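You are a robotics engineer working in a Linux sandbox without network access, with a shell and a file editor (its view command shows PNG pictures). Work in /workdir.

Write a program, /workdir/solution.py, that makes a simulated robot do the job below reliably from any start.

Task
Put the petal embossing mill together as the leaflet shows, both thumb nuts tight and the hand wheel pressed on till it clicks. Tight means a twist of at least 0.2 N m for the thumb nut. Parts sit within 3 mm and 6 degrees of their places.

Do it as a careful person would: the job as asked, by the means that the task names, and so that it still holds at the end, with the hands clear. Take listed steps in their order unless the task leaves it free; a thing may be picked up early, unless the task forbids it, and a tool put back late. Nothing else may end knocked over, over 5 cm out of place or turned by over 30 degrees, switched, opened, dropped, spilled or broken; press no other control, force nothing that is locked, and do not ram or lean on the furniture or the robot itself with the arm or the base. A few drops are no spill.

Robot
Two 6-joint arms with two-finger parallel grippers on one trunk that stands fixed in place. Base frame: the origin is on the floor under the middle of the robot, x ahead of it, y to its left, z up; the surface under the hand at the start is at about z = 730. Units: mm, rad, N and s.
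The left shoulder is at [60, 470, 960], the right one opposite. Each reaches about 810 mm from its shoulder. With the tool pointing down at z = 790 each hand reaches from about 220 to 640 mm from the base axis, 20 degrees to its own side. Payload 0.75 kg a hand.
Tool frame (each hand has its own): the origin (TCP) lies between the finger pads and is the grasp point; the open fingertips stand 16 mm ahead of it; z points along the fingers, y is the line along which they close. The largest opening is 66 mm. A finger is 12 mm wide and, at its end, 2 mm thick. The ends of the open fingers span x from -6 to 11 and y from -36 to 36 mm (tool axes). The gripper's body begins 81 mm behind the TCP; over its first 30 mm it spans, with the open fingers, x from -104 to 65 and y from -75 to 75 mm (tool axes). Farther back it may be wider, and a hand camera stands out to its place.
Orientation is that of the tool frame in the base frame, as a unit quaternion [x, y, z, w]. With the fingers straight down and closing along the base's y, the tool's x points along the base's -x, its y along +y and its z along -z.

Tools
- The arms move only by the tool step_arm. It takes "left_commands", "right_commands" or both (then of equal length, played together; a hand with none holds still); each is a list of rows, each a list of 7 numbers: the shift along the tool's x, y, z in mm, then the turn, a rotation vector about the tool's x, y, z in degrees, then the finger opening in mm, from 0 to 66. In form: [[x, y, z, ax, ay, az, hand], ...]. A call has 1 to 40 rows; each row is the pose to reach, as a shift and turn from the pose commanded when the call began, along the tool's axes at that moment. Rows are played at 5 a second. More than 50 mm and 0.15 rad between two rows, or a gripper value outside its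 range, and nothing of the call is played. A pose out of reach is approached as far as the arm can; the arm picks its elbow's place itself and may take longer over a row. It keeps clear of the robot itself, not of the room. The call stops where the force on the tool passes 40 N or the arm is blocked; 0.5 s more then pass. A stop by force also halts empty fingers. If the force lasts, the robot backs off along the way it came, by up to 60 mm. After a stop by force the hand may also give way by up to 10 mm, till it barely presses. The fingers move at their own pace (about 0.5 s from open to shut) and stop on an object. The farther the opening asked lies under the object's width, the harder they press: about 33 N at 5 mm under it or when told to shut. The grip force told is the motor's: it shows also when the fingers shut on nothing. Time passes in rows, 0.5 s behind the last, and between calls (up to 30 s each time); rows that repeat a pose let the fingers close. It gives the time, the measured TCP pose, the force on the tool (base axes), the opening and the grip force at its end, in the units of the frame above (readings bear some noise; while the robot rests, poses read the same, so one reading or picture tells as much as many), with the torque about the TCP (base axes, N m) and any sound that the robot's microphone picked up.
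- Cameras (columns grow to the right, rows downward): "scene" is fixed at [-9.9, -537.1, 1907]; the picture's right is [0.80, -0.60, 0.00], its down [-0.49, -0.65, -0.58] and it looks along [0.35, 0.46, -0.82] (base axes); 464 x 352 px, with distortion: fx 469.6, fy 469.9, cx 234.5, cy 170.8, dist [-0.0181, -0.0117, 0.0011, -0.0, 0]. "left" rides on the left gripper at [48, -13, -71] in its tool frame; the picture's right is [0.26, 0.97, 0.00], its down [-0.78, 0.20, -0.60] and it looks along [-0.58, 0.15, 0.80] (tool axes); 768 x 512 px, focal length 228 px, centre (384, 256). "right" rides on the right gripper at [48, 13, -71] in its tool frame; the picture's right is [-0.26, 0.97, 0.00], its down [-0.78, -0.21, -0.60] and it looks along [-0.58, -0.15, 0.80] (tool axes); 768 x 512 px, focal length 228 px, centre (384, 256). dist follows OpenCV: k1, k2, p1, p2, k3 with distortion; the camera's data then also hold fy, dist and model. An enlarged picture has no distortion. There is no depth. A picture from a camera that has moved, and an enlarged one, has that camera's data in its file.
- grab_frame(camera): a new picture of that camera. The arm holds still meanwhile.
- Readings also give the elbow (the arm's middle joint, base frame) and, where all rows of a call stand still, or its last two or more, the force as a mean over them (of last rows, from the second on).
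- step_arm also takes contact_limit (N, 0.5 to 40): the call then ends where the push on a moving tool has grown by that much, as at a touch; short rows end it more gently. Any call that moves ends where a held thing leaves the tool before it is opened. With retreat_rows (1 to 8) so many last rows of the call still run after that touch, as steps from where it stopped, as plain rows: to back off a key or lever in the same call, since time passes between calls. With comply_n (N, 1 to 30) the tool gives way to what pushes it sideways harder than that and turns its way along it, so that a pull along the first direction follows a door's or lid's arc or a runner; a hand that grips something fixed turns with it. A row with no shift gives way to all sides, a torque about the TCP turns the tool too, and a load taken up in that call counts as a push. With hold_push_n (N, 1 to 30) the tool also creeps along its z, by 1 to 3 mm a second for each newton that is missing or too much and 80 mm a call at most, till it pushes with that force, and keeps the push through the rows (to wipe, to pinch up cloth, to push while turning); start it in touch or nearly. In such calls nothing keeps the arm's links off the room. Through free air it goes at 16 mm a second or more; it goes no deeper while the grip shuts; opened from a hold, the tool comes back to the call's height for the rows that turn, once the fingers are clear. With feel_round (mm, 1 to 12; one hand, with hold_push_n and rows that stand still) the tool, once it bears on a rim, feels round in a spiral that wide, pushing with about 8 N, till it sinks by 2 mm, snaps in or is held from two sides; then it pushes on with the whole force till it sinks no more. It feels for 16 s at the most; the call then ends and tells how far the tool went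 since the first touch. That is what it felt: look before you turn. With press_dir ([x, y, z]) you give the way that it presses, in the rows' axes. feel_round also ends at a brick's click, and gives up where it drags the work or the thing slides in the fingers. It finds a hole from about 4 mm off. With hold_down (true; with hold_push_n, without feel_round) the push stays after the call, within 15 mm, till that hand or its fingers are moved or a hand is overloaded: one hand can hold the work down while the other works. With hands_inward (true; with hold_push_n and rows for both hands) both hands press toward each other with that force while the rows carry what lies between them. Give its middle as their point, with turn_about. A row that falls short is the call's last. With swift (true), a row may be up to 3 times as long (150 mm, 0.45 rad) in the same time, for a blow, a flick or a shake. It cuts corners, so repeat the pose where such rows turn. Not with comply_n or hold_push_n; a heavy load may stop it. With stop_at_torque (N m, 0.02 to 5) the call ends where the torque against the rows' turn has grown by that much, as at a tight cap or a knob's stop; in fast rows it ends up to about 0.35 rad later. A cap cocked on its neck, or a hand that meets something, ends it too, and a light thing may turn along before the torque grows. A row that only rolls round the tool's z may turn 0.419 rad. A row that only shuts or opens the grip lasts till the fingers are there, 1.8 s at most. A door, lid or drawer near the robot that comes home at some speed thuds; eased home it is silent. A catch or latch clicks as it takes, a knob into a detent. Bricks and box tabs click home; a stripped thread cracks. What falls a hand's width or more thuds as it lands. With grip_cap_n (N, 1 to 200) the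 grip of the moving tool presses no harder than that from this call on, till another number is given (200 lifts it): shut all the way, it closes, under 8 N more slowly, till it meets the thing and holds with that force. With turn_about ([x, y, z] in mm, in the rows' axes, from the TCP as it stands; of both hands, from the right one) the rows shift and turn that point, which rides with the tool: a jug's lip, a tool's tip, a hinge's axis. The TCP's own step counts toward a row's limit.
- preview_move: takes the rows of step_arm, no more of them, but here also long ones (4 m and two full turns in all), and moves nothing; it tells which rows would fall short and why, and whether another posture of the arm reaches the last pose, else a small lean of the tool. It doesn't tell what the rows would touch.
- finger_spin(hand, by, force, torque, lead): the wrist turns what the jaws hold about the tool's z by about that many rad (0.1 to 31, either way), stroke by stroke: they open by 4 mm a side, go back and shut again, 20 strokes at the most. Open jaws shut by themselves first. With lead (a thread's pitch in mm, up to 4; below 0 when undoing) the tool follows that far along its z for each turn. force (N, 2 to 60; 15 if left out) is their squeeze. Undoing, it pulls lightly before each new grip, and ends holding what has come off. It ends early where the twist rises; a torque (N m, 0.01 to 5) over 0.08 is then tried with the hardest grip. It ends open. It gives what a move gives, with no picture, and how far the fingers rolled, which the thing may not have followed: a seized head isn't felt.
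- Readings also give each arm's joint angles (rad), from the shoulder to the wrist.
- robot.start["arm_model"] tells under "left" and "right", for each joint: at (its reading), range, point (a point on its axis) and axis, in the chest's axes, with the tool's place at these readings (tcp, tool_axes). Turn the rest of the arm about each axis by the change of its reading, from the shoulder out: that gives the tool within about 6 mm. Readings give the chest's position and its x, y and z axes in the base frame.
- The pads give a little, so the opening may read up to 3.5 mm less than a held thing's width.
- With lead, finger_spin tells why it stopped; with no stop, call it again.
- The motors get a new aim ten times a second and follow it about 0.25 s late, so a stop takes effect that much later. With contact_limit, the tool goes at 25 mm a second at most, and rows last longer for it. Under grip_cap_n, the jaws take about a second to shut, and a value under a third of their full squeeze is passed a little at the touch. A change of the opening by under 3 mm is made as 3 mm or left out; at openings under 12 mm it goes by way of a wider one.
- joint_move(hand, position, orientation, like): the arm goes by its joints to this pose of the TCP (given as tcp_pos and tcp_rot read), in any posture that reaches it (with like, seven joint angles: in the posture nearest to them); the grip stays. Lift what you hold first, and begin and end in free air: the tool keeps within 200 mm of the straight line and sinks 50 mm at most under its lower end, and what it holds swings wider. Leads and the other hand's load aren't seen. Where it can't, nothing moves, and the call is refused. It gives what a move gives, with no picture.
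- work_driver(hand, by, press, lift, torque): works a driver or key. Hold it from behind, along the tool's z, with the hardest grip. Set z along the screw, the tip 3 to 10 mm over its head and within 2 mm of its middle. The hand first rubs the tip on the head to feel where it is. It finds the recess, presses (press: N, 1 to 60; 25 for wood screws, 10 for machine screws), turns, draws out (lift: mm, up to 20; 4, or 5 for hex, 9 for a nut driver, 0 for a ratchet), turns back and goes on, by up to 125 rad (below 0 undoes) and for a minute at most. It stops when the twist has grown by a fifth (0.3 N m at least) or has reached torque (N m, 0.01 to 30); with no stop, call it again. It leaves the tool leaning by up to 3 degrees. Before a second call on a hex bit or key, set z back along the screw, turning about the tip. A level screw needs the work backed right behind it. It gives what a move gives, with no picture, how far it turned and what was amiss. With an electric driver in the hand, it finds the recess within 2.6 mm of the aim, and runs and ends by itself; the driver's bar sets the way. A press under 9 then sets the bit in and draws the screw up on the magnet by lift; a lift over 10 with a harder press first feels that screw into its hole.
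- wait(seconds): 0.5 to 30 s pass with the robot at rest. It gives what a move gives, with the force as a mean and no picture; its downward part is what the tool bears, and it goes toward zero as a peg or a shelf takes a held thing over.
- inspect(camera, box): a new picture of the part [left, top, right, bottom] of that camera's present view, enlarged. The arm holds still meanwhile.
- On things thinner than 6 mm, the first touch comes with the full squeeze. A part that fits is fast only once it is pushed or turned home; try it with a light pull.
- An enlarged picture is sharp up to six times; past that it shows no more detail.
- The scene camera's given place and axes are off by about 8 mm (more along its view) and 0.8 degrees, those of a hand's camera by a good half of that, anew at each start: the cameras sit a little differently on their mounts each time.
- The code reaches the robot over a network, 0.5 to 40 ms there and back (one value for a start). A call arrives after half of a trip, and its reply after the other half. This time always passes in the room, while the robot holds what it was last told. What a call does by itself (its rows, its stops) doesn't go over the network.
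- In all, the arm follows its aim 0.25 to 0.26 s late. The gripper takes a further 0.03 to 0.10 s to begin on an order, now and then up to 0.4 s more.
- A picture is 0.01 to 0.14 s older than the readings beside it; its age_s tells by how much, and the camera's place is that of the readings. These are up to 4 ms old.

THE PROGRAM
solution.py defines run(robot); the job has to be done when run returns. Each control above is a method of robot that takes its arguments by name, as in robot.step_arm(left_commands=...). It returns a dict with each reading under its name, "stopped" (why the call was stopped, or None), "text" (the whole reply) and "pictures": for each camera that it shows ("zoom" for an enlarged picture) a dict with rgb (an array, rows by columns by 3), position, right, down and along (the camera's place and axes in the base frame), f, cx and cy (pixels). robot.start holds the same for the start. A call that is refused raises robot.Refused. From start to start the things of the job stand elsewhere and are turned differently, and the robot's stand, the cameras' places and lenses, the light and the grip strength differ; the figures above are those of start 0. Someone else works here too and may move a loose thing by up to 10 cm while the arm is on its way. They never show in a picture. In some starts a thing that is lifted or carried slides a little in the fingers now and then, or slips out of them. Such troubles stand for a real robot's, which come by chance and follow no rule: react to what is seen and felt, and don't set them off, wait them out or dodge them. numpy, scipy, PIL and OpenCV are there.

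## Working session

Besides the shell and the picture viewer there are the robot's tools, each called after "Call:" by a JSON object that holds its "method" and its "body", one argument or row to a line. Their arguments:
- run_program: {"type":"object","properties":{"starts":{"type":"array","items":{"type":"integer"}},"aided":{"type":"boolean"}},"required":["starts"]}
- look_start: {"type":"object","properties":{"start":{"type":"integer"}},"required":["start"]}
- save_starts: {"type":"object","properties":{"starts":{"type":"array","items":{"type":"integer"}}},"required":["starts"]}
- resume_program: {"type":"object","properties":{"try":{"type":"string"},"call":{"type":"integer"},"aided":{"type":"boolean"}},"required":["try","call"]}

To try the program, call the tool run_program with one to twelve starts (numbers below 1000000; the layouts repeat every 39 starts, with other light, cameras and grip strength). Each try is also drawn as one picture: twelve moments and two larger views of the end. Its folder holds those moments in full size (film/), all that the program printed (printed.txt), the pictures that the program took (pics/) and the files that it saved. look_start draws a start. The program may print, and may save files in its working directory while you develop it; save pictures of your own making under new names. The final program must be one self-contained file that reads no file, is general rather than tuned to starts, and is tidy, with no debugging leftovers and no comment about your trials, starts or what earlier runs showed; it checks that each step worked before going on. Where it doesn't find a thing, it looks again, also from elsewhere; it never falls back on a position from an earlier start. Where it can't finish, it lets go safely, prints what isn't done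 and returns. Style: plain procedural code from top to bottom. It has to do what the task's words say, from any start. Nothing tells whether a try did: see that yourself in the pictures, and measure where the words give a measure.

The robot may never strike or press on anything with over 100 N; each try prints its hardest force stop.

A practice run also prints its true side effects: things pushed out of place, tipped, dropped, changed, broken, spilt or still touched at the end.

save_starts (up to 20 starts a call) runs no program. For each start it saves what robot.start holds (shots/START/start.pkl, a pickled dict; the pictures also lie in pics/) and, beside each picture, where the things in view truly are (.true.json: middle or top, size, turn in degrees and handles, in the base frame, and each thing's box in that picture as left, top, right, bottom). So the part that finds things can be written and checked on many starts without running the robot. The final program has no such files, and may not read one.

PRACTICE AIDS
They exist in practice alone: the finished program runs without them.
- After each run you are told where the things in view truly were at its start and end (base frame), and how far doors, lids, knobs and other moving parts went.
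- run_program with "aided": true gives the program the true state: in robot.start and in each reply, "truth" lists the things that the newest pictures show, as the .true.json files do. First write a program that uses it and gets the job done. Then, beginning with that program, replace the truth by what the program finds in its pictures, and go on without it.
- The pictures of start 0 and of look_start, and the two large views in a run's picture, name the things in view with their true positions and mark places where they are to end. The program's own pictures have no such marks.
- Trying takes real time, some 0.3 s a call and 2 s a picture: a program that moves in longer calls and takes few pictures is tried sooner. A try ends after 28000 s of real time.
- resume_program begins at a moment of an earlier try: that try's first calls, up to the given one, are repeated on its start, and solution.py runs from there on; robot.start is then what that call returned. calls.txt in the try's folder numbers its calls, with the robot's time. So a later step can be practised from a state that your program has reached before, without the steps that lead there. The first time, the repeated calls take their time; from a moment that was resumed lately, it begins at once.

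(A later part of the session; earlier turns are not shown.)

```bash
cd /workdir; cat src/e_world.py
```

```text
# ---------------------------------------------------------------- looking

BLOB_AREAS = {'rubber roller': (600, 3300), 'hand wheel': (700, 3300), 'brass roller': (700, 3300), 'bridge plate': (2500, 11000),
              'feed table': (700, 5000), 'thumb nut': (90, 800), 'pressure block': (100, 1200), 'bearing block': (170, 1800)}


def place_view(V):
    V.camera = camera_pose(V.hand, V.q, offsets_of(V.hand))
    V.eye, V.tool = V.camera[:3, 3], tool_pose(V.hand, V.q)
    V.own = [(V.gripper, V.tool), (STAND, np.eye(4))]
    return V


def hand_view(h, picture):
    arm = W.arms[h]
    V = view(picture, np.eye(4))
    as_read = pose(np.array([picture[k] for k in ('right', 'down', 'along')]).T, picture['position'])
    V.hand, V.tint, V.gripper = h, arm.tint, gripper(arm.opening, 1)
    V.q = backward(h, as_read @ inv(CAMERA_MOUNT[h]))
    keep(V) #D
    return place_view(V)


def look(h, centre=None, radius=0.0):
    """A picture by the hand's camera: the whole of it, or enlarged round a place."""
    arm = W.arms[h]
    if centre is not None:
        x = carry(inv(camera_pose(h, arm.q, offsets_of(h))), [centre])[0]
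        depth = max(x[2], 20)
        half = np.array([1.5, 1]) * np.clip(arm.focal * radius * np.linalg.norm(x) / depth ** 2, 43, 256)
        middle = np.clip(arm.focal * x[:2] / depth + [384, 256], half, [768, 512] - half)
        if half[1] < 220:
            corners = np.r_[middle - half, middle + half].round().astype(int).tolist()
            return hand_view(h, W.robot.inspect(camera=h, box=corners)['pictures']['zoom'])
    picture = W.robot.grab_frame(camera=h)['pictures'][h]
    arm.tint = board_tint(picture['rgb'], arm.tint)
    return hand_view(h, picture)


def middle_of(model, T):
    return carry(T, [model.centre])[0]


def look_at(h, thing):
    T = tool_pose(h) @ W.arms[h].grip if thing is W.arms[h].held else thing.T
    return look(h, middle_of(thing.kind.model, T), 1.3 * thing.kind.model.radius + 10)


def find_mount(h, picture):
    """Where the camera truly sits on the hand, from the edges of the fingers in its picture."""
    V, fingers = view(picture, CAMERA_MOUNT[h]), finger_shape(W.arms[h].opening)
    fingers.length = fingers.length * np.where(fingers.at[:, 2] > -36, 1, 1e-4)
    poses = [shift((CAMERA_MOUNT[h][:3, 3] - [4, 0, 0]) * s) for s in (-0.12, -0.06, 0, 0.06, 0.12)]
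    fits = [refine([V], fingers, T, belief(np.eye(4), 5, 0.2), []) for T in sweep(V, fingers, poses, 12, [], 5)]
    best = max(fits, key=lambda f: f.score)
    log('mount', h, best.score, gap(np.eye(4), inv(best.T))[:3]) #D
    return inv(best.T) @ CAMERA_MOUNT[h] if best.score > 0.5 else None


def calibrate(V, fit):
    """Kalman update of the arm's offsets and the frame's place from a sighting of the frame."""
    centre = shift(W.frame.centre)
    sighted = inv(V.camera) @ fit.T @ centre
    noise = 4 * np.linalg.inv(fit.weight) + np.diag(np.repeat([0.5, 0.15 * DEG], 3) ** 2)
    steps = np.tile(np.repeat([1e-4, 1e-4, 0.02, 1e-4], 3), 2).tolist() + [0.02, 0.02, 0.02, 1e-4]

    def miss(state):
        return gap(frame_pose(state) @ centre, camera_pose(V.hand, V.q, offsets_of(V.hand, state)) @ sighted)

    for drift in (0.15, 3, 60):
        spread, state = W.spread + np.diag(np.r_[np.zeros(24), drift, drift, 0, drift / 150] ** 2), W.state
        for _ in range(3):
            now = miss(state)
            J = np.array([(miss(state + d) - now) / d.sum() for d in np.diag(steps)]).T
            surprise, S = now + J @ (W.state - state), J @ spread @ J.T + noise
            gain = spread @ J.T @ np.linalg.inv(S)
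            state = W.state - gain @ surprise
        oddness = surprise @ np.linalg.solve(S, surprise)
        log('  frame', V.hand, fit.score, surprise[:3], surprise[3:] / DEG, oddness, level=1) #D
        if oddness < 30:
            W.state, W.spread = state, spread - gain @ J @ spread
            return True
    return False


def doubt_frame():
    """Allow for the frame having slid a little under a push."""
    W.spread = W.spread + np.diag(np.r_[np.zeros(24), 2, 2, 0, DEG] ** 2)


def covers(V, skip=None):
    """Everything that may hide something from a view."""
    arm = W.arms[V.hand]
    held = [(arm.held.kind.model, V.tool @ arm.grip)] if arm.held and arm.held is not skip else []
    return V.own + held + loose_shapes(skip)


def sight_frame(views, guesses=(), reach=25):
    """Find the frame in views from one posture and learn from it. Gives its pose as these views show it."""
    V, F = views[0], frame_pose()
    others = covers(V) + seated_shapes()
    fits = [] if len(guesses) else [refine(views, W.frame, F, belief(F, 5, 1.5), others)]
    if not fits or fits[0].score < 0.5:
        guesses = guesses if len(guesses) else F @ spin(np.outer([-8, -4, 0, 4, 8], DEG * Z))
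        fits += [refine(views, W.frame, T, belief(T, 20, 5), others, (12, 8, 5, 3, 2, 1.2)) for T in sweep(V, W.frame, guesses, reach, others, 5)]
    fit = max(fits, key=lambda f: f.score, default=None)
    if fit: show(V, W.frame, fit.T, others, f'frame {fit.score:.2f}') #D
    if fit is None or fit.score < 0.42:
        return None
    teal, _, in_view = coverage(V, W.frame, fit.T, ['teal'], others)
    sighted = inv(V.camera) @ fit.T
    if teal < 0.55 or in_view < 0.1 or not calibrate(V, fit):
        return None
    for U in views:
        place_view(U)
    return refine(views, W.frame, V.camera @ sighted, belief(frame_pose(), 0.35, 0.1), covers(V) + seated_shapes(), (2, 1.2)).T


def blobs(V, mask, z, areas):
    """Middles and outlines of the patches of a mask whose size, were they at height z, is within areas."""
    mask = cv2.morphologyEx(mask.astype(np.uint8), cv2.MORPH_OPEN, np.ones((3, 3)))
    n, labels, stats, centres = cv2.connectedComponentsWithStats(cv2.morphologyEx(mask, cv2.MORPH_CLOSE, np.ones((3, 3))))
    found = []
    for i in range(1, n):
        place = on_plane(V, centres[i], z)[0]
        x = project(V, place[None])[1][0]
        area = stats[i, 4] * x[2] ** 3 / V.f ** 2 / np.linalg.norm(x)
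        if areas[0] < area < areas[1] and np.linalg.norm(x) < 650 and place[0] > 140:
            found.append((area, place, np.argwhere(labels == i)[:, ::-1]))
    return [f[1:] for f in sorted(found, key=lambda f: -f[0])]


def find_frame(V):
    """Search a whole picture for the frame."""
    others = covers(V) + seated_shapes()
    for place, _ in blobs(V, colours(V)['teal'], TABLE_Z + 45, (4000, 45000))[:2]:
        guesses = shift(np.r_[place[:2], W.state[26]]) @ turns_about(Z, 60) @ shift([10, 0, 0])
        fits = [refine([V], W.frame, T, belief(T, 20, 5), others, (12, 8, 5, 3, 2, 1.2)) for T in sweep(V, W.frame, guesses, 45, others, 6)]
        fit = max(fits, key=lambda f: f.score, default=None)
        if fit and fit.score > 0.58 and coverage(V, W.frame, fit.T, ['teal'], others)[2] > 0.55:
            W.state[[24, 25, 27]] = fit.T[0, 3], fit.T[1, 3], np.arctan2(fit.T[1, 0], fit.T[0, 0])
            W.spread[[24, 25, 27], [24, 25, 27]] += [100 ** 2, 100 ** 2, 1]
            if calibrate(V, fit):
                W.frame_known = True
                place_view(V)
                return True
    return False


def strain(q):
    """How awkward postures are."""
    limits = np.maximum(np.maximum(JOINT_LOW + 0.22 - q, q - JOINT_HIGH + 0.22), 0) / 0.22
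    stretch = np.maximum(1.1 - q[..., 2], 0) / 0.38
    return np.where(in_reach(q), 0.5 * (limits ** 2).sum(-1) + stretch ** 2 + 0.1 * np.abs(q[..., 3]) + 0.05 * np.abs(q[..., 5]), np.inf)


def viewpoint(h, target, away, tried=()):
    """A posture that shows a place from above and clear of the fingers, unlike the postures tried."""
    arm = W.arms[h]
    grid = np.meshgrid(np.arange(12) * 30 * DEG, np.array([8, 22, 36, 50]) * DEG, np.arange(12) * 30 * DEG, [1, 1.3])
    yaw, tilt, roll, far = [g.ravel() for g in grid]
    R = pointing(yaw, tilt, roll)
    eyes = target - away * far[:, None] * R[..., 2]
    q = joints_for(h, pose(R @ align(unit([0, -0.4, 1]), Z), eyes) @ inv(arm.mount))
    cost = strain(q) + 1.2 * tilt + 2 * (far - 1) + 0.15 * np.abs(q - arm.q).sum(1)
    for other_hand, other in tried:
        eye = camera_pose(other_hand, other, offsets_of(other_hand))[:3, 3]
        cost += 1.5 * np.exp(-((unit(eyes - target) - unit(eye - target)) ** 2).sum(1) / 0.2)
        cost += (other_hand == h) * 0.8 * np.exp(-(q - other)[:, 5] ** 2)
    screens = [(STAND, np.eye(4))] + [s for s in mill_shapes()[:1] if np.linalg.norm(middle_of(*s) - target) > 60]
    shapes = obstacles() + W.leaflet + W.unseen
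    for i in np.argsort(cost)[:min(150, np.isfinite(cost).sum())]:
        if not any(hidden(m, T, eyes[i], target[None], 8)[0] for m, T in screens) and free_room(h, q[i:i + 1], WIDE_OPEN, shapes)[0] > 24:
            return q[i]
    return None


def go_and_see(target, away, tried, hands=None):
    """Bring a camera over a place, by the nearer arm if it can. Gives the hand."""
    for h in hands or sorted(SIDE, key=lambda h: np.linalg.norm(shoulder(h) - target)):
        q = viewpoint(h, target, away, tried)
        if q is not None:
            W.arms[h].fingers = W.arms[h].fingers if W.arms[h].held else WIDE_OPEN
            travel(h, q)
            tried.append((h, q))
            return h
    raise Trouble('a place is out of sight')


def see_again(thing):
    """Go and look at a loose part. Gives whether it is there."""
    try:
        return find_again(thing, [look_at(go_and_see(middle_of(thing.kind.model, thing.T), 250, []), thing)])
    except Trouble:
        return False


def floor_under(place):
    x = carry(inv(W.board), [place])[0]
    return W.board[2, 3] - BOARD_THICKNESS * (abs(x[0]) > BOARD.high[0] or abs(x[1]) > BOARD.high[1])


def likely_rest(kind, T):
    """What is to be believed of a part that seems to lie at T: if it is nearly level, it lies level."""
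    ups = (kind.rests[:, None] @ kind.same)[..., 2, :3].reshape(-1, 3) @ T[:3, :3].T
    up, centre = ups[np.argmax(ups[:, 2])], middle_of(kind.model, T)
    if up[2] < np.cos(8.5 * DEG):
        return belief(T, 5, 5)
    tilt, axis = rotvec(align(up, Z)), T[:3, :3] @ kind.axis
    level = nudge(T, np.r_[0, 0, 0, tilt - axis * (tilt @ axis)], centre)
    height = carry(level, kind.model.corners)[:, 2].min() - floor_under(centre)
    if abs(height) > 3.5:
        return belief(level, [10, 10, 4], [2, 2, 20])
    return belief(shift(-height * Z) @ level, [10, 10, 1.5], [1, 1, 20])


def fit_part(views, kind, T, prior, others, widths=(9, 6, 4, 2.5, 1.5, 1.2)):
    """Refine a part's pose. A round part is kept from turning about its own axis."""
    axis = np.r_[0, 0, 0, T[:3, :3] @ kind.axis]
    fit = refine(views, kind.model, T, Record(T=prior.T, weight=prior.weight + 1e7 * np.outer(axis, axis)), others, widths)
    fit.score /= kind.crisp
    return fit


def best_match(V, kind, poses, reach, others, sd=(6, 8), keep=4):
    """The best fit of a part that starts from any of the poses, judged by its edges and its colour."""
    best = Record(quality=0.0, score=0.0, in_view=0.0, T=poses[0])
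    for T in sweep(V, kind.model, poses, reach, others, keep):
        fit = fit_part([V], kind, T, belief(T, *sd), others, (9, 6, 4, 2.5, 1.5))
        inside, rim, in_view = coverage(V, kind.model, fit.T, kind.colours, others)
        fit.quality = fit.score * min(1, inside / 0.7) * (1 - max(0, rim - 0.25)) * min(1, in_view / 0.45)
        fit.in_view = in_view
        best = max(best, fit, key=lambda f: f.quality)
    return best


def settle(views, kind, T, others):
    """The exact pose of a loose part that lies at about T. A single view may also show it to lie end over end from that."""
    poses = [T] + [T @ twin for twin in kind.twins if len(views) == 1]
    fits = [fit_part(views, kind, U, likely_rest(kind, U), others, (4, 2.5, 1.5, 1.2)) for U in poses]
    log('   settle', [round(f.evidence) for f in fits], [round(f.score, 2) for f in fits]) #D
    return max(fits, key=lambda f: f.evidence + 12 * (f is fits[0])).T


def identify(V, kind, place, lenient):
    """The pose of a part of this kind near a place, however it lies, or None."""
    model, others = kind.model, covers(V) + mill_shapes()
    lying = shift(np.r_[place[:2], floor_under(place) + kind.lifted / 2]) @ turns_about(Z, int(16 + 0.55 * model.radius))[:, None] @ kind.rests
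    lying = lying.reshape(-1, 4, 4)
    best = best_match(V, kind, lying, 7 + 0.2 * model.radius, others, keep=6)
    if best.quality < 0.68 and model.radius < 50:
        leaning = [nudge(T, np.r_[0, 0, 3, 23 * DEG * a], middle_of(model, T)) for T in lying for a in (X, Y, -X, -Y)]
        best = max(best, best_match(V, kind, leaning, 9, others, keep=6), key=lambda f: f.quality)
    show(V, model, best.T, others, f'{kind.name[:7]} {best.score:.2f} {best.quality:.2f}') #D
    if best.quality < (0.45 if lenient else 0.58) or best.in_view < (0.5 if lenient else 0.9) or best.evidence < 40:
        return None
    return settle([V], kind, best.T, others)


def find_again(thing, views):
    """Find a part near where it is thought to lie, in views of which the first is the newest."""
    kind, V = thing.kind, views[0]
    others, centre = covers(V, thing) + mill_shapes(), middle_of(kind.model, thing.T)
    poses = [nudge(thing.T, np.r_[0, 0, 0, a * DEG * Z], centre) for a in (0, -5, 5)]
    best = best_match(V, kind, poses, 12, others, keep=3)
    show(V, kind.model, best.T, others, f'again {best.score:.2f} {best.quality:.2f}') #D
    still = np.linalg.norm(middle_of(kind.model, best.T) - centre) < 4
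    if best.quality < 0.45 and best.score < (0.65 if still else 0.9):
        return False
    thing.T = settle(views if still else views[:1], kind, best.T, others)
    return True


def note_holder(kind, T):
    """A part that lies above the board has its holder under it."""
    low, centre = carry(T, kind.model.corners)[:, 2].min(), middle_of(kind.model, T)
    if kind.lifted and low > W.board[2, 3] + 3 and not any(np.linalg.norm(U[:2, 3] - centre[:2]) < 30 for _, U in W.holders):
        top = centre[2] - 3 * (kind.name == 'bridge plate') - W.board[2, 3]
        half = [13, 0.62 * (kind.model.high - kind.model.centre)[1] + 5]
        yaw = np.arctan2(-T[0, 1], T[1, 1])
        W.holders.append((solid([box(-half[0], half[0], -half[1], half[1], 0, top)]), pose(turn(yaw * Z), np.r_[centre[:2], W.board[2, 3]])))


def note_wood(V, unexplained):
    """Take wooden things on the board for obstacles."""
    top = W.board[2, 3]
    on_board = silhouette(V, [(solid([box(-155, 155, -395, 395, -1, 0)]), W.board)])
    for place, pixels in blobs(V, colours(V)['wood'] & unexplained & on_board, top + 12, (200, 2500)):
        steep = unit(V.eye - place)[2] > 0.75
        if steep and not any(np.linalg.norm(U[:2, 3] - place[:2]) < 60 for _, U in W.holders):
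            low, high = [cv2.convexHull((on_plane(V, pixels, z) - place)[:, :2].astype(np.float32)) for z in (top, top + 20)]
            area, outline = cv2.intersectConvexConvex(low, high)
            if area > 60:
                W.holders.append((solid([prism(outline[:, 0], 2, 0, 24)]), shift(np.r_[place[:2], top])))
                log('holder at', place, area) #D


def missing(name):
    return sum(n == name for n, _ in SEATS) - sum(t.kind.name == name for t in W.things)


def forget(thing, T):
    """Strike a part from the list, to be looked for first where it was last thought to be."""
    W.things = [t for t in W.things if t is not thing]
    W.lost_at = middle_of(thing.kind.model, T) * [1, 1, 0] + W.board[2, 3] * Z


def scan(V, lenient=False):
    """Bring the list of loose parts up to date with a whole picture just taken. Only if lenient do half hidden ones count."""
    for thing in [t for t in W.things if t.seat is None and not any(t is a.held for a in W.arms.values())]:
        pixel, x = project(V, middle_of(thing.kind.model, thing.T)[None])
        if 30 < x[0, 2] < 450 and (pixel > 25).all() and (pixel < V.size - 25).all():
            inside, _, in_view = coverage(V, thing.kind.model, thing.T, thing.kind.colours, covers(V, thing) + mill_shapes())
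            if in_view > 0.7 and inside < 0.2 and not find_again(thing, [look_at(V.hand, thing)]):
                log('gone', thing.kind.name, inside) #D
                forget(thing, thing.T)
    close_ups, by_hand = [], silhouette(V, V.own[:1], 5)
    for name, areas in BLOB_AREAS.items():
        kind = W.kinds[name]
        unexplained = ~silhouette(V, covers(V) + mill_shapes(), 2)
        for place, pixels in blobs(V, colours(V)[kind.colours[0]] & unexplained, W.board[2, 3] + 15, areas):
            x = carry(inv(W.board), [place])[0]
            whole = (pixels > 1).all() and (pixels < V.size - 2).all() and not by_hand[pixels[:, 1], pixels[:, 0]].any()
            if missing(name) <= 0 or not whole or not -215 < x[0] < 215 + 60 * lenient or abs(x[1]) > 560 or np.linalg.norm(place - V.eye) > 480:
                continue
            size = 1.35 * kind.model.radius + 10
            near = [U for U, p, r in close_ups if np.linalg.norm(p - place) < 10 and size <= r < 1.7 * size]
            U = near[0] if near else look(V.hand, place, size)
            close_ups.append((U, place, size))
            T = identify(U, kind, place, lenient)
            if T is not None and all(np.linalg.norm(middle_of(*s) - middle_of(kind.model, T)) > 14 for s in loose_shapes()):
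                W.things.append(Record(kind=kind, T=T, seat=None))
                note_holder(kind, T)
                log('found', name, middle_of(kind.model, T), 'up', T[2, :3], 'yaw', np.arctan2(T[1, 0], T[0, 0]) / DEG) #D
    note_wood(V, ~silhouette(V, covers(V) + mill_shapes(), 3))


BOARD = shape([box(-170, 170, -410, 410, -BOARD_THICKNESS, 0)], step=6)
WALL = solid([box(-600, 900, 560, 900, -90, 900)])


def find_board(views):
    """Fit the board to the purple in the views; behind it the leaflet stands."""
    points = []
    for V in map(place_view, views):
        for _, pixels in blobs(V, colours(V)['board'], W.state[26], (15000, np.inf)):
            points.append(on_plane(V, pixels[::5], W.state[26])[:, :2])
    if not points:
        raise Trouble('the board is not to be seen')
    centre, size, angle = cv2.minAreaRect(np.vstack(points).astype(np.float32))
    yaw = ((angle + 90 * (size[0] > size[1]) + 90) % 180 - 90) * DEG
    T = pose(turn(yaw * Z), np.r_[centre, W.state[26]])
    W.board = refine(views, BOARD, T, belief(T, [30, 30, 0.1], [0.01, 0.01, 3]), [], (16, 10, 6, 3, 2)).T
    W.fixed = [(STAND, np.eye(4)), (BOARD, W.board), (solid([box(-600, 900, -1200, 1200, -90, -BOARD_THICKNESS)]), W.board),
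               (WALL, W.board)]
    W.leaflet = [(solid([prism([[205, -9], [400, 270], [500, 270], [500, -9]], 1, -330, 330)]), W.board)]
    W.unseen = [(solid([box(-220, 260, -520, 520, 0, 40)]), W.board)]
    log('board', W.board[:3, 3], rotvec(W.board) / DEG, size) #D


def search(names, places=None):
    """Look over the board, from ever new sides, until no part of these kinds is missing."""
    tried = []
    grid = [(0, 270), (0, -270), (110, 0), (-130, 0), (130, 330), (130, -330), (-140, 330), (-140, -330), (130, 150), (130, -150)]
    targets = list(places or []) + list(carry(W.board, np.c_[grid, np.zeros(len(grid))]))
    for k, target in enumerate(targets + targets):
        if all(missing(n) <= 0 for n in names):
            return True
        try:
            scan(look(go_and_see(target, 290, tried)), k >= len(targets))
        except Trouble as trouble:
            log('search:', trouble) #D
            continue
    return all(missing(n) <= 0 for n in names)


def survey():
    """Find the frame, calibrate both arms on it, then find the board and the parts."""
    tried, wide = [], []
    found = any(find_frame(hand_view(h, W.robot.start['pictures'][h])) for h in SIDE)
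    for x, y in [(460, 110), (460, -110), (460, 330), (460, -330), (380, 0), (560, 0)]:
        found = found or find_frame(look(go_and_see(np.array([x, y, TABLE_Z]), 380, tried)))
    if not found:
        raise Trouble('the frame is not to be seen')
    for h in ('right', 'left'):
        tried, sightings = [], 0
        while sightings < 3:
            if len(tried) > 7:
                raise Trouble(f'the {h} arm cannot be calibrated on the frame')
            centre = middle_of(W.frame, frame_pose())
            wide.append(look(go_and_see(centre, 270, tried, [h])))
            sightings += sight_frame([look(h, centre, 130), wide[-1]], reach=40) is not None or find_frame(place_view(wide[-1]))
    find_board(wide)
    scan(wide[-1])
    search(W.kinds)


def begin(robot):
    W.robot, W.frame, W.kinds, W.frame_known = robot, frame_shape(), part_kinds(), False
    W.things, W.holders, W.leaflet, W.unseen, W.lost_at, W.heard = [], [], [], [], None, ''
    W.fixed = [(STAND, np.eye(4)), (solid([box(100, 1300, -1200, 1200, 600, TABLE_Z + 150)]), np.eye(4)),
               (WALL, shift([400, 30, TABLE_Z]))]
    W.state = np.r_[np.zeros(24), 0, 0, TABLE_Z + BOARD_THICKNESS, 0]
    W.spread = np.diag(np.r_[np.tile(np.repeat([2.5 * DEG, 2.5 * DEG, 1.5, 0.4 * DEG], 3), 2), 1, 1, 1.5, 0.01] ** 2)
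    W.arms = {h: Record(other=other, held=None, grip=None, width=0.0, fingers=WIDE_OPEN, way=np.zeros(6), trim=np.zeros((2, 6)))
              for h, other in (('left', 'right'), ('right', 'left'))}
    take_in(robot.start)
    for h, arm in W.arms.items():
        picture = robot.start['pictures'][h]
        arm.focal, arm.tint = picture['f'], board_tint(picture['rgb'], np.array([0.12, 0.22, 4.8]))
        mount = find_mount(h, picture)
        arm.mount = CAMERA_MOUNT[h] if mount is None else mount
    for h in SIDE:
        anchor(h)
```

```bash
cd /workdir; cat src/g_steps.py
```

```text
# ---------------------------------------------------------------- taking and laying down

ATTEMPTS, SHORT_STAGE, FIRMEST_PUSH = 8, 2.5, 32.0


def holding():
    return next((h for h, arm in W.arms.items() if arm.held), None)


def let_go(h, play):
    """Open the fingers by play and draw the hand back along them."""
    arm = W.arms[h]
    thing, arm.held = arm.held, None
    if thing:
        thing.T = tool_pose(h) @ arm.grip
    set_fingers(h, max(arm.width, arm.opening if thing else 0) + play)
    glide(h, tool_pose(h) @ shift(-BACK_OFF * Z), 8)


def pick(thing, choice):
    """Take a loose part, looking at it twice on the way."""
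    h, kind, arm = choice.h, thing.kind, W.arms[choice.h]
    hold, views = inv(thing.T) @ choice.T, []
    log('pick plan', choice.h, choice.cost, 'rough', choice.rough, 'width', choice.width, 'tool z', choice.T[:3, 2], 'x', choice.T[:3, 0], 'q', joints_for(choice.h, choice.T)) #D
    arm.fingers, arm.width = WIDE_OPEN, choice.width
    travel(h, joints_for(h, choice.T @ shift(-BACK_OFF * Z)))
    for back in (22, 12):
        before = thing.T @ shift(kind.model.centre)
        views.insert(0, look_at(h, thing))
        if not find_again(thing, views):
            forget(thing, thing.T)
            glide(h, tool_pose(h) @ shift(-(BACK_OFF - 22) * (back < 22) * Z - 5 * Z))
            scan(look(h))
            raise Trouble(f'the {kind.name} is not where it was')
        moved = gap(before, thing.T @ shift(kind.model.centre))
        log(' seen again', moved[:3], moved[3:] / DEG) #D
        if np.linalg.norm(moved[:3]) > 12 or np.linalg.norm(moved[3:]) > 12 * DEG:
            raise Trouble(f'the {kind.name} lies differently now')
        arm.fingers = min(WIDE_OPEN, choice.width + 13)
        T = thing.T @ hold
        if back == 22:
            glide(h, T @ shift(-back * Z))
    try:
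        for attempt in range(3):
            arrive(h, T @ shift(-back * Z), T[:3, 2], 1.0)
            push(h, T[:3, 2], back)
            if np.linalg.norm(gap(tool_pose(h), T)[:3]) < 1.8 + attempt / 2:
                break
        set_fingers(h, 0)
        log(' gripped', arm.opening, 'of', choice.width, W.reply[h + '_finger_force']) #D
        if not choice.final - 5 < arm.opening < choice.width + 2.5:
            raise Trouble(f'the fingers missed the {kind.name}')
    except Trouble:
        let_go(h, 13)
        raise
    grip = inv(tool_pose(h)) @ thing.T
    centred = shift(-carry(grip @ hold, [PAD])[0, 1] * Y) @ grip
    arm.held, arm.width, arm.grip = thing, choice.final, choice.grip if choice.rough else centred
    glide(h, shift(30 * Z) @ tool_pose(h), 7)
    V = look_at(h, thing)
    if choice.rough:
        askew = V.tool @ between(arm.grip, centred, np.linspace(0, 1, 5))
        arm.grip = inv(V.tool) @ best_match(V, kind, askew, 12, covers(V, thing) + mill_shapes(), keep=6).T
    measure_grip(h, [V])
    return h


def measure_grip(h, views):
    """See how the held part sits between the fingers. It may have swung about the line between them."""
    arm, V = W.arms[h], views[0]
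    kind, guess = arm.held.kind, V.tool @ arm.grip
    others, axes, pinch = covers(V, arm.held) + mill_shapes(), V.tool[:3, :3], carry(V.tool, [PAD])[0]
    fits = [fit_part(views, kind, guess, belief(guess, [3, 0.8, 3], 1.5, axes), others, (4, 2.5, 1.5, 1.2))]
    for swings, reach, widths in (((0, -4, 4), 5, (4, 2.5, 1.5, 1.2)), (range(-48, 49, 6), 14, (9, 6, 4, 2.5, 1.5, 1.2))):
        swung = [nudge(guess, np.r_[0, 0, 0, a * DEG * axes[:, 1]], pinch) for a in swings]
        fits += [fit_part(views, kind, T, belief(T, [4, 1.2, 4], [2, 3, 2], axes), others, widths)
                 for T in sweep(V, kind.model, swung, reach, others, 5)]
        fit = max(fits, key=lambda f: f.evidence + 0.12 * abs(f.evidence) * (f is fits[0]))
        if fit.score > 0.62:
            break
    change = gap(arm.grip @ shift(kind.model.centre), inv(V.tool) @ fit.T @ shift(kind.model.centre)) #D
    show(V, kind.model, fit.T, others, f'grip {fit.score:.2f}'); log(' grip', fit.score, fit is fits[0], change[:3], change[3:] / DEG, 'opening', arm.opening) #D
    if fit.score > 0.35:
        arm.grip = inv(V.tool) @ fit.T


def put_down(h, value=None):
    """Lay the held part on the board, ready for a better grasp."""
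    arm = W.arms[h]
    for _ in range(3):
        choice = plan_relay(h, value)
        site = choice.T @ arm.grip
        travel(h, joints_for(h, shift(60 * Z) @ choice.T) if in_reach(joints_for(h, shift(60 * Z) @ choice.T))
               else joints_for(h, shift(30 * Z) @ choice.T))
        scan(look(h))
        if clearance(carry(site[None], arm.held.kind.model.skin), 0, W.holders + mill_shapes() + loose_shapes())[0] > 10:
            break
    measure_grip(h, [look_at(h, arm.held)])
    arrive(h, shift(6 * Z) @ site @ inv(arm.grip), -Z, 2.5)
    push(h, -Z, 14, 2.0)
    let_go(h, 9)


def push(h, way, depth, lag=3.0, careful=0):
    """Go on along way in stages, until depth or until the tool is held up. So many stages at first are short ones."""
    rest = depth - SHORT_STAGE * careful
    count = int(rest / 6.1) + 1
    for stage in [SHORT_STAGE] * careful + [rest / count] * count:
        if advance(h, stage * way) > lag:
            break


def shove(h, thing, ways):
    """Shove a part into the open with the plate in the hand. Gives whether the grasp on the plate allowed it."""
    arm, plate, best = W.arms[h], W.arms[h].held, None
    for way in ways:
        found = shove_options(plate.kind, way, present_grasp(h), [h])
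        if len(found.cost) and (best is None or found.cost.min() < best.cost):
            best = subset(found, np.argmin(found.cost))
            best.offset = way.offset
    if best is None:
        return False
    log('shove', best.cost, best.offset, 'tool z', best.T[:3, 2], 'plate', (best.T @ arm.grip)[:3, 1], 'q', joints_for(h, best.T)) #D
    site = best.T @ arm.grip
    travel(h, joints_for(h, shift(35 * Z) @ best.T))
    measure_grip(h, [look_at(h, plate)])
    arrive(h, site @ inv(arm.grip), -Z, 2.5)
    forget(thing, shift(best.offset) @ thing.T)
    glide(h, shift(best.offset) @ site @ inv(arm.grip), 6)
    log(' shoved', gap(tool_pose(h), shift(best.offset) @ site @ inv(arm.grip))[:3]); show(look(h), plate.kind.model, tool_pose(h) @ arm.grip, [], 'shoved') #D
    glide(h, shift(35 * Z - 8 * unit(best.offset)) @ tool_pose(h), 7)
    return True


def rake(thing):
    """Fetch a part that the fingers cannot get at with the bridge plate, if that is still loose. Gives whether it was tried."""
    plate = next((t for t in W.things if t.kind.name == 'bridge plate' and t.seat is None and t is not thing), None)
    ways = plate and shoves(thing, plate.kind.model)
    value = shove_value(plate.kind, ways) if ways else np.inf
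    if not np.isfinite(value).any():
        return False
    for _ in range(3):
        h = take(plate, value)
        if h and shove(h, thing, ways):
            put_down(h)
            search([thing.kind.name], [W.lost_at])
            break
        if h:
            put_down(h, value)
    return True


def clear_round(thing):
    """Lay the nearest neighbour of a part elsewhere. Gives whether there was one to be had."""
    neighbours = [t for t in W.things if t.seat is None and t is not thing and np.linalg.norm(gap(t.T, thing.T)[:3]) < 150]
    for other in sorted(neighbours, key=lambda t: np.linalg.norm(gap(t.T, thing.T)[:3])):
        choice = plan_pick(other, np.zeros((2, len(other.kind.grasps))))
        if choice:
            put_down(pick(other, choice))
            return True
    return False


def take(thing, value):
    """Take a part in a grasp that leads on. Gives the hand, or None if the part was hemmed in and only room was made."""
    choice = plan_pick(thing, value)
    if choice:
        return pick(thing, choice)
    choice = rough_pick(thing)
    log('rough', choice and choice.cost) #D
    if choice is None or choice.cost > 5:
        there = see_again(thing)
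        if there and (rake(thing) or clear_round(thing)):
            return None
        choice = there and rough_pick(thing)
    if not choice:
        forget(thing, thing.T)
        raise Trouble(f'there is no way to take the {thing.kind.name}')
    return put_down(pick(thing, choice), value)


# ---------------------------------------------------------------- fitting parts in

def see_mill(h, seat, size):
    """Look at a seat, close up and whole. Gives the views and the frame's pose in them."""
    views = [look(h, seat, size), look(h)]
    F = sight_frame(views[::-1])
    if F is None and find_frame(views[1]):
        F = sight_frame([place_view(V) for V in views[::-1]])
    log(' frame seen', F is not None) #D
    return views, F


def share_in_view(h, q):
    """How much of the frame the held part would leave in view in a posture."""
    arm = W.arms[h]
    V = place_view(Record(hand=h, q=q, f=arm.focal, c=np.array([384, 256]), size=np.array([768, 512]), gripper=gripper(arm.opening, 1)))
    return len(visible(V, W.frame, frame_pose(), covers(V) + seated_shapes(), 9999)) / len(W.frame.at)


def peek(h):
    """Step aside to see the frame past the held part, and come back."""
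    arm, here = W.arms[h], tool_pose(h)
    shifts = np.vstack([ring(r, z, 8) for r, z in ((50, 10), (90, 25))])
    turns = np.vstack([ring(0.3, z, 4) for z in (-0.5, 0, 0.5)])
    q = joints_for(h, pose(turn(turns) @ here[:3, :3], here[:3, 3] + shifts[:, None]).reshape(-1, 4, 4))
    q = q[(strain(q) < 2) & (np.abs(q - arm.q).max(1) < 1.2)]
    q = q[free_room(h, q, arm.opening, obstacles() + W.leaflet) > 12]
    worth = np.array([share_in_view(h, p) for p in q]) - 0.02 * strain(q) - 0.02 * np.abs(q - arm.q).sum(1)
    for i in np.argsort(-worth)[:12:4]:
        travel(h, q[i])
        log(' peek', worth[i], share_in_view(h, q[i]), gap(here, tool_pose(h))) #D
        if see_mill(h, frame_pose()[:3, 3] + 80 * Z, 100)[1] is not None:
            return travel(h, joints_for(h, here))
    raise Trouble('the frame is not to be seen')


def aim(h, seat):
    """The tool pose that has the held part in its seat, by new pictures, and whether they show more than a sliver of the frame."""
    arm = W.arms[h]
    model = arm.held.kind.model
    here, there = middle_of(model, tool_pose(h) @ arm.grip), middle_of(model, frame_pose() @ seat)
    views, F = see_mill(h, 0.7 * here + 0.3 * there, 1.3 * model.radius + 0.4 * np.linalg.norm(here - there) + 8)
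    seen = F is not None
    if not seen:
        F = refine(views, W.frame, frame_pose(), belief(frame_pose(), 0.4, 0.15), covers(views[0]) + seated_shapes(), (3, 2, 1.2)).T
        log(' sliver', gap(frame_pose(), F)[:3], gap(frame_pose(), F)[3:] / DEG) #D
    measure_grip(h, views)
    show(views[0], [(model, views[0].tool @ arm.grip), (W.frame, F)], None, covers(views[0]) + mill_shapes(), 'aim') #D
    return F @ seat @ inv(arm.grip), seen


def bring(h, seat):
    """Carry the held part before its seat, and gives the seat as this grasp meets it. None if the grasp does not suit."""
    kind = W.arms[h].held.kind
    found = seat_options(kind, seat, present_grasp(h), [h])
    if not len(found.cost):
        return None
    choice = subset(found, np.argmin(found.cost))
    log('bring', choice.cost, 'tool z', choice.T[:3, 2], 'x', choice.T[:3, 0], 'q', joints_for(h, choice.T)) #D
    travel(h, joints_for(h, shift(-(kind.entry + 20) * frame_pose()[:3, :3] @ kind.way) @ choice.T))
    return seat @ kind.same[choice.same]


def press_home(h, way):
    """Push the held part along way, harder and harder, until it clicks. Gives whether it did.

    Shoulder and elbow are left to their friction, which bears the push and would else swamp the force reading.
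    """
    arm = W.arms[h]
    light, levers = arm.q + lead(h, arm.q, 0.7 * arm.way), lever_arms(h, arm.q)
    round_waist = unit(levers[:, 0])
    for force in range(4, 46, 3):
        if clicked():
            break
        check_stop(h, command(h, light + SOFTNESS * [1, 0, 0.17, 1, 1, 1] * (levers.T @ way) * force / 1000))
        log('   press', force, arm.force, 'real', -arm.force @ round_waist / (way @ round_waist), gap(tool_pose(h, arm.goal), tool_pose(h))[:3]) #D
        if -arm.force @ round_waist / (way @ round_waist) > FIRMEST_PUSH:
            break
    anchor(h)
    doubt_frame()
    return clicked()


def clicked():
    return 'snap' in W.heard or 'click' in W.heard


def short_of(h, T, way):
    return gap(tool_pose(h), T)[:3] @ way


def coax(h, T, way, short, firm):
    """Bear on a part that is held up on its way to T and urge it to every side in turn.

    Gives T, if firm moved to where the part has found its guide, or None if it stays stuck.
    """
    enough, found = max(short_of(h, T, way) - 3, short), None
    for k in range(12):
        side = (k > 0) * (1.2 + 0.15 * k) * turn(2.4 * k * way) @ unit(np.cross(way, X))
        bear(h, shift(side - short_of(h, T, way) * way) @ T, (5 if firm else 3.5) * way + firm * side, way + side / 2)
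        log('   coax', k, 'side', side, 'left', gap(tool_pose(h), T)[:3], gap(tool_pose(h), T)[3:] / DEG, 'force', W.arms[h].force) #D
        if short_of(h, T, way) < enough:
            T = found = shift(0.7 * firm * np.cross(way, np.cross(gap(T, tool_pose(h))[:3], way))) @ T
            break
    bear(h, shift(-short_of(h, T, way) * way) @ T, 0 * way, way)
    return found


def work_in(h, T, way, short):
    """Take the tool along way until it is at most so short of T, or stuck. A part that goes in level tips easily, so it is spared."""
    firm = way[2] < -0.5
    for count in range(12):
        depth = short_of(h, T, way) + 3
        if firm:
            push(h, way, depth, careful=2 * (count == 0))
        else:
            push(h, way, depth - short, 2.0, int((depth - short) / SHORT_STAGE))
        if short_of(h, T, way) >= short:
            T = coax(h, T, way, short, firm)
        if T is None or short_of(h, T, way) < short:
            break


def insert(h, seat):
    """Guide the held part into its seat."""
    kind, W.heard = W.arms[h].held.kind, ''
    T, seen = aim(h, seat)
    if not seen:
        peek(h)
        T = aim(h, seat)[0]
    way = frame_pose()[:3, :3] @ kind.way
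    outside = shift(-(kind.entry + 15) * way) @ T
    try:
        arrive(h, shift(-(kind.entry + 6) * way) @ T, way, 1.2)
        if kind.entry > kind.gate + 5:
            glide(h, shift(-(kind.gate + 4) * way) @ T, 7)
        for attempt in range(2):
            T = aim(h, seat)[0]
            arrive(h, shift(-kind.gate * way) @ T, way, 0.55)
            work_in(h, T, way, 1.5 + kind.snap)
            left = short_of(h, aim(h, seat)[0], way)
            log(' pushed', kind.name, 'of', kind.gate, 'left', left) #D
            if left < 2.5 + kind.snap and (not kind.snap or press_home(h, way)):
                return
            glide(h, shift(-(kind.gate + 2 - left) * way) @ tool_pose(h), 5)
        raise Trouble(f'the {kind.name} does not go in')
    except Trouble:
        glide(h, shift(short_of(h, outside, way) * way) @ tool_pose(h), 6)
        raise


def check_seat(h, thing, seat):
    """See whether a part just let go lies in its seat. If it does not seem to, look once more from elsewhere."""
    kind = thing.kind
    for again in (False, True):
        if again:
            go_and_see(middle_of(kind.model, thing.T), 190, [(h, W.arms[h].q)], [h])
        views, F = see_mill(h, middle_of(kind.model, thing.T), 1.3 * kind.model.radius + 15)
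        T = (frame_pose() if F is None else F) @ seat
        others = covers(views[0], thing) + mill_shapes()
        fits = [fit_part(views, kind, U, belief(U, 2.5, 3), others) for U in [T] + sweep(views[0], kind.model, [T], 6, others, 2)]
        fit = max(fits, key=lambda f: f.evidence + 0.1 * abs(f.evidence) * (f is fits[0]))
        miss = gap(T @ shift(kind.model.centre), fit.T @ shift(kind.model.centre))
        miss[3:] -= T[:3, :3] @ kind.axis * (miss[3:] @ T[:3, :3] @ kind.axis)
        show(views[0], kind.model, fit.T, others, f'seat {fit.score:.2f}'); log(' seat', kind.name, fit.score, miss[:3], miss[3:] / DEG, fit is fits[0], F is not None) #D
        thing.T = fit.T
        if fit.score > 0.4 and np.linalg.norm(miss[:3]) < 3 + kind.snap / 2 and np.linalg.norm(miss[3:]) < 6 * DEG:
            return True
    return False


def recover():
    """After a trouble: a hand that has lost its part opens, and the part is to be looked for."""
    doubt_frame()
    for h, arm in W.arms.items():
        if arm.held and take_in(W.robot.wait(seconds=0.5)) and has_slipped(arm):
            forget(arm.held, tool_pose(h) @ arm.grip)
            arm.held, arm.fingers = None, WIDE_OPEN


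def choose(name, seat):
    """The loose part of this kind that is stuck in the seat, else the one that lies most to the seat's side."""
    if missing(name) > 0:
        search([name], [] if W.lost_at is None else [W.lost_at])
    loose = [t for t in W.things if t.kind.name == name and t.seat is None]
    if not loose:
        raise Trouble(f'no {name} is to be found')
    return max(loose, key=lambda t: (np.linalg.norm(gap(frame_pose() @ seat, t.T)[:3]) < 45, t.T[1, 3] * seat[1, 3]))


def put_in(name, seat):
    """One go at bringing a part to its seat. Gives the part, or None if it was only laid down for a better grasp."""
    value = seat_value(W.kinds[name], seat)
    h = holding() or take(choose(name, seat), value)
    if h is None:
        return None
    if W.arms[h].held.kind.name != name:
        return put_down(h)
    thing, as_held = W.arms[h].held, bring(h, seat)
    if as_held is None:
        return put_down(h, value)
    insert(h, as_held)
    let_go(h, 7)
    if not check_seat(h, thing, as_held):
        raise Trouble(f'the {name} does not sit right')
    return thing
```

```bash
cd /workdir; cat src/h_finish.py src/z_final.py src/z_test2.py
```

```text
# ---------------------------------------------------------------- screwing a nut down

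TWIST, SLIP_TWIST, MOST_TURNS = 0.33, 0.28, 9.5


def see_nut(h, thing):
    """Where the nut sits on its stud, as this hand's camera sees it."""
    V = look_at(h, thing)
    others, upright = covers(V, thing) + mill_shapes(), shift(thing.T[:3, 3])
    fit = fit_part([V], thing.kind, upright, belief(upright, 3, 0.5), others, (14, 9, 6, 4, 2.5, 1.5, 1.2))
    if fit.score < 0.5:
        fit = best_match(V, thing.kind, [upright], 12, others)
    show(V, thing.kind.model, fit.T, others, f'nut {fit.score:.2f}') #D
    if fit.score < 0.45:
        raise Trouble('the thumb nut is not to be seen on its stud')
    thing.T = fit.T
    return fit.T[:3, 3]


def stroke(h, centre, angle):
    """Grip the nut and turn it, bearing down a little. Gives how far it went and whether it resisted."""
    arm = W.arms[h]
    set_fingers(h, 0)
    log('  closed', arm.opening, arm.force, arm.torque) #D
    if abs(arm.opening - arm.width + 1.5) > 3:
        raise Trouble('the fingers missed the thumb nut')
    start = tool_pose(h)
    poses = arc(start, centre, angle)
    poses[:, 2, 3] -= np.minimum(0.5 * np.arange(len(poses)), 1.5)
    reply = drive(h, joints_for(h, poses[1:]), stop_at_torque=TWIST)
    done = rotvec(inv(poses[len(poses) // 2]) @ tool_pose(h)) @ start[2, :3] + angle * (len(poses) // 2) / (len(poses) - 1)
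    twist = np.dot(reply[h + '_wrist_torque'], tool_pose(h)[:3, 2]) / tool_pose(h)[2, 2]
    log('  stroke', done / DEG, 'miss', gap(tool_pose(h), poses[-1])[:3], gap(tool_pose(h), poses[-1])[3:] / DEG, 'F', reply[h + '_ft_force'], 'M', reply[h + '_wrist_torque'], 'twist', twist, arm.opening, reply['stopped']) #D
    return done, twist > SLIP_TWIST or bool(reply['stopped'])


def tighten(thing, seat):
    """Screw a nut down stroke by stroke, until it sits on the bridge and resists twice running."""
    h, hold, angle = plan_strokes(thing.kind, seat)
    arm, turned, resisted = W.arms[h], 0.0, 0
    arm.width, arm.fingers = thing.kind.widths[0], thing.kind.widths[0] + 13
    travel(h, joints_for(h, shift(thing.T[:3, 3]) @ hold @ shift(-BACK_OFF * Z)))
    glide(h, shift(see_nut(h, thing)) @ hold @ shift(-12 * Z), 8)
    try:
        while resisted < 2 and -turned < 2 * np.pi * MOST_TURNS:
            centre = see_nut(h, thing)
            miss = gap(tool_pose(h), shift(centre) @ hold)
            log(' nut at', carry(inv(frame_pose()), [centre])[0], 'turned', turned / DEG, 'miss', miss[:3], miss[3:] / DEG); truth_log(h) #D
            if np.linalg.norm(miss[:3]) > 2:
                arrive(h, shift(centre) @ hold, hold[:3, 2], 1.2)
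            done, hard = stroke(h, centre, angle)
            turned, resisted = turned + done, (resisted + 1) * hard
            set_fingers(h, arm.width + 13)
            if resisted < 2:
                drive(h, joints_for(h, arc(shift(centre) @ hold, centre, done)[::-1]))
    finally:
        doubt_frame()
        let_go(h, 13)
    lowered = shift((BRIDGE_TOP - THREAD_TOP) * Z) @ seat
    if resisted < 2 or not check_seat(h, thing, lowered):
        raise Trouble('the thumb nut does not come tight')
    return lowered


# ---------------------------------------------------------------- the job

def make_room():
    """Before the mill grows, bring the parts that it would hem in out into the open, the easiest first."""
    for _ in range(ATTEMPTS):
        hemmed_in = [t for t in W.things if not t.kind.lifted and late_pick(t, t.T, []) is None]
        if holding() or not hemmed_in:
            break
        thing = min(hemmed_in, key=lambda t: (rough_pick(t) or Record(cost=np.inf)).cost)
        log('hemmed in', thing.kind.name, thing.T[:3, 3]) #D
        value = seat_value(thing.kind, shift(dict(SEATS)[thing.kind.name]))
        try:
            h = take(thing, value)
            if h:
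                put_down(h, value)
        except Trouble as trouble:
            log('TROUBLE', trouble) #D
            recover()


def mount(name, seat):
    """Put one part in its seat, trying again after a trouble."""
    thing, troubles = None, 0
    for _ in range(3 * ATTEMPTS):
        try:
            thing = thing or put_in(name, seat)
            if thing:
                thing.seat = tighten(thing, seat) if name == 'thumb nut' else seat
                return
        except Trouble as trouble:
            log('TROUBLE', trouble) #D
            troubles += 1
            if troubles == ATTEMPTS:
                raise
            recover()
    raise Trouble(f'no grasp brings the {name} to its place')


def clear_hands():
    """Lay down what is still held and take both hands away from the work."""
    for h in sorted(SIDE, key=lambda h: W.arms[h].held is None):
        for _ in range(3):
            try:
                if W.arms[h].held:
                    put_down(h)
                travel(h, home(h), alone=False)
                break
            except Trouble:
                recover()


def run(robot):
    done = 0
    try:
        begin(robot)
        survey()
        make_room()
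        for name, place in SEATS:
            mount(name, shift(place))
            done += 1
        print('The mill is put together.')
    except Trouble as trouble:
        print(f'Stopped, as {trouble}. Not done: {", ".join(name for name, _ in SEATS[done:])}.')
    clear_hands()


def run(robot):
    try:
        first = resumed(robot)
        if first is None:
            begin(robot)
            survey()
            take_in(robot.wait(seconds=0.5)); checkpoint(0)
        if not first:
            make_room()
        if first == 9: doubt_frame()
        for k, (name, place) in list(enumerate(SEATS))[first or 0:LAST]:
            log('=====', k, name)
            mount(name, shift(place))
            take_in(robot.wait(seconds=0.5)); checkpoint(k + 1)
        print('DONE')
    except Trouble as t:
        log('GAVE UP', t); print('GAVE UP', t)
    finally:
        dump(); pickle.dump(DRIVES, open('drives.pkl', 'wb'))
    clear_hands()
LAST = 11
```

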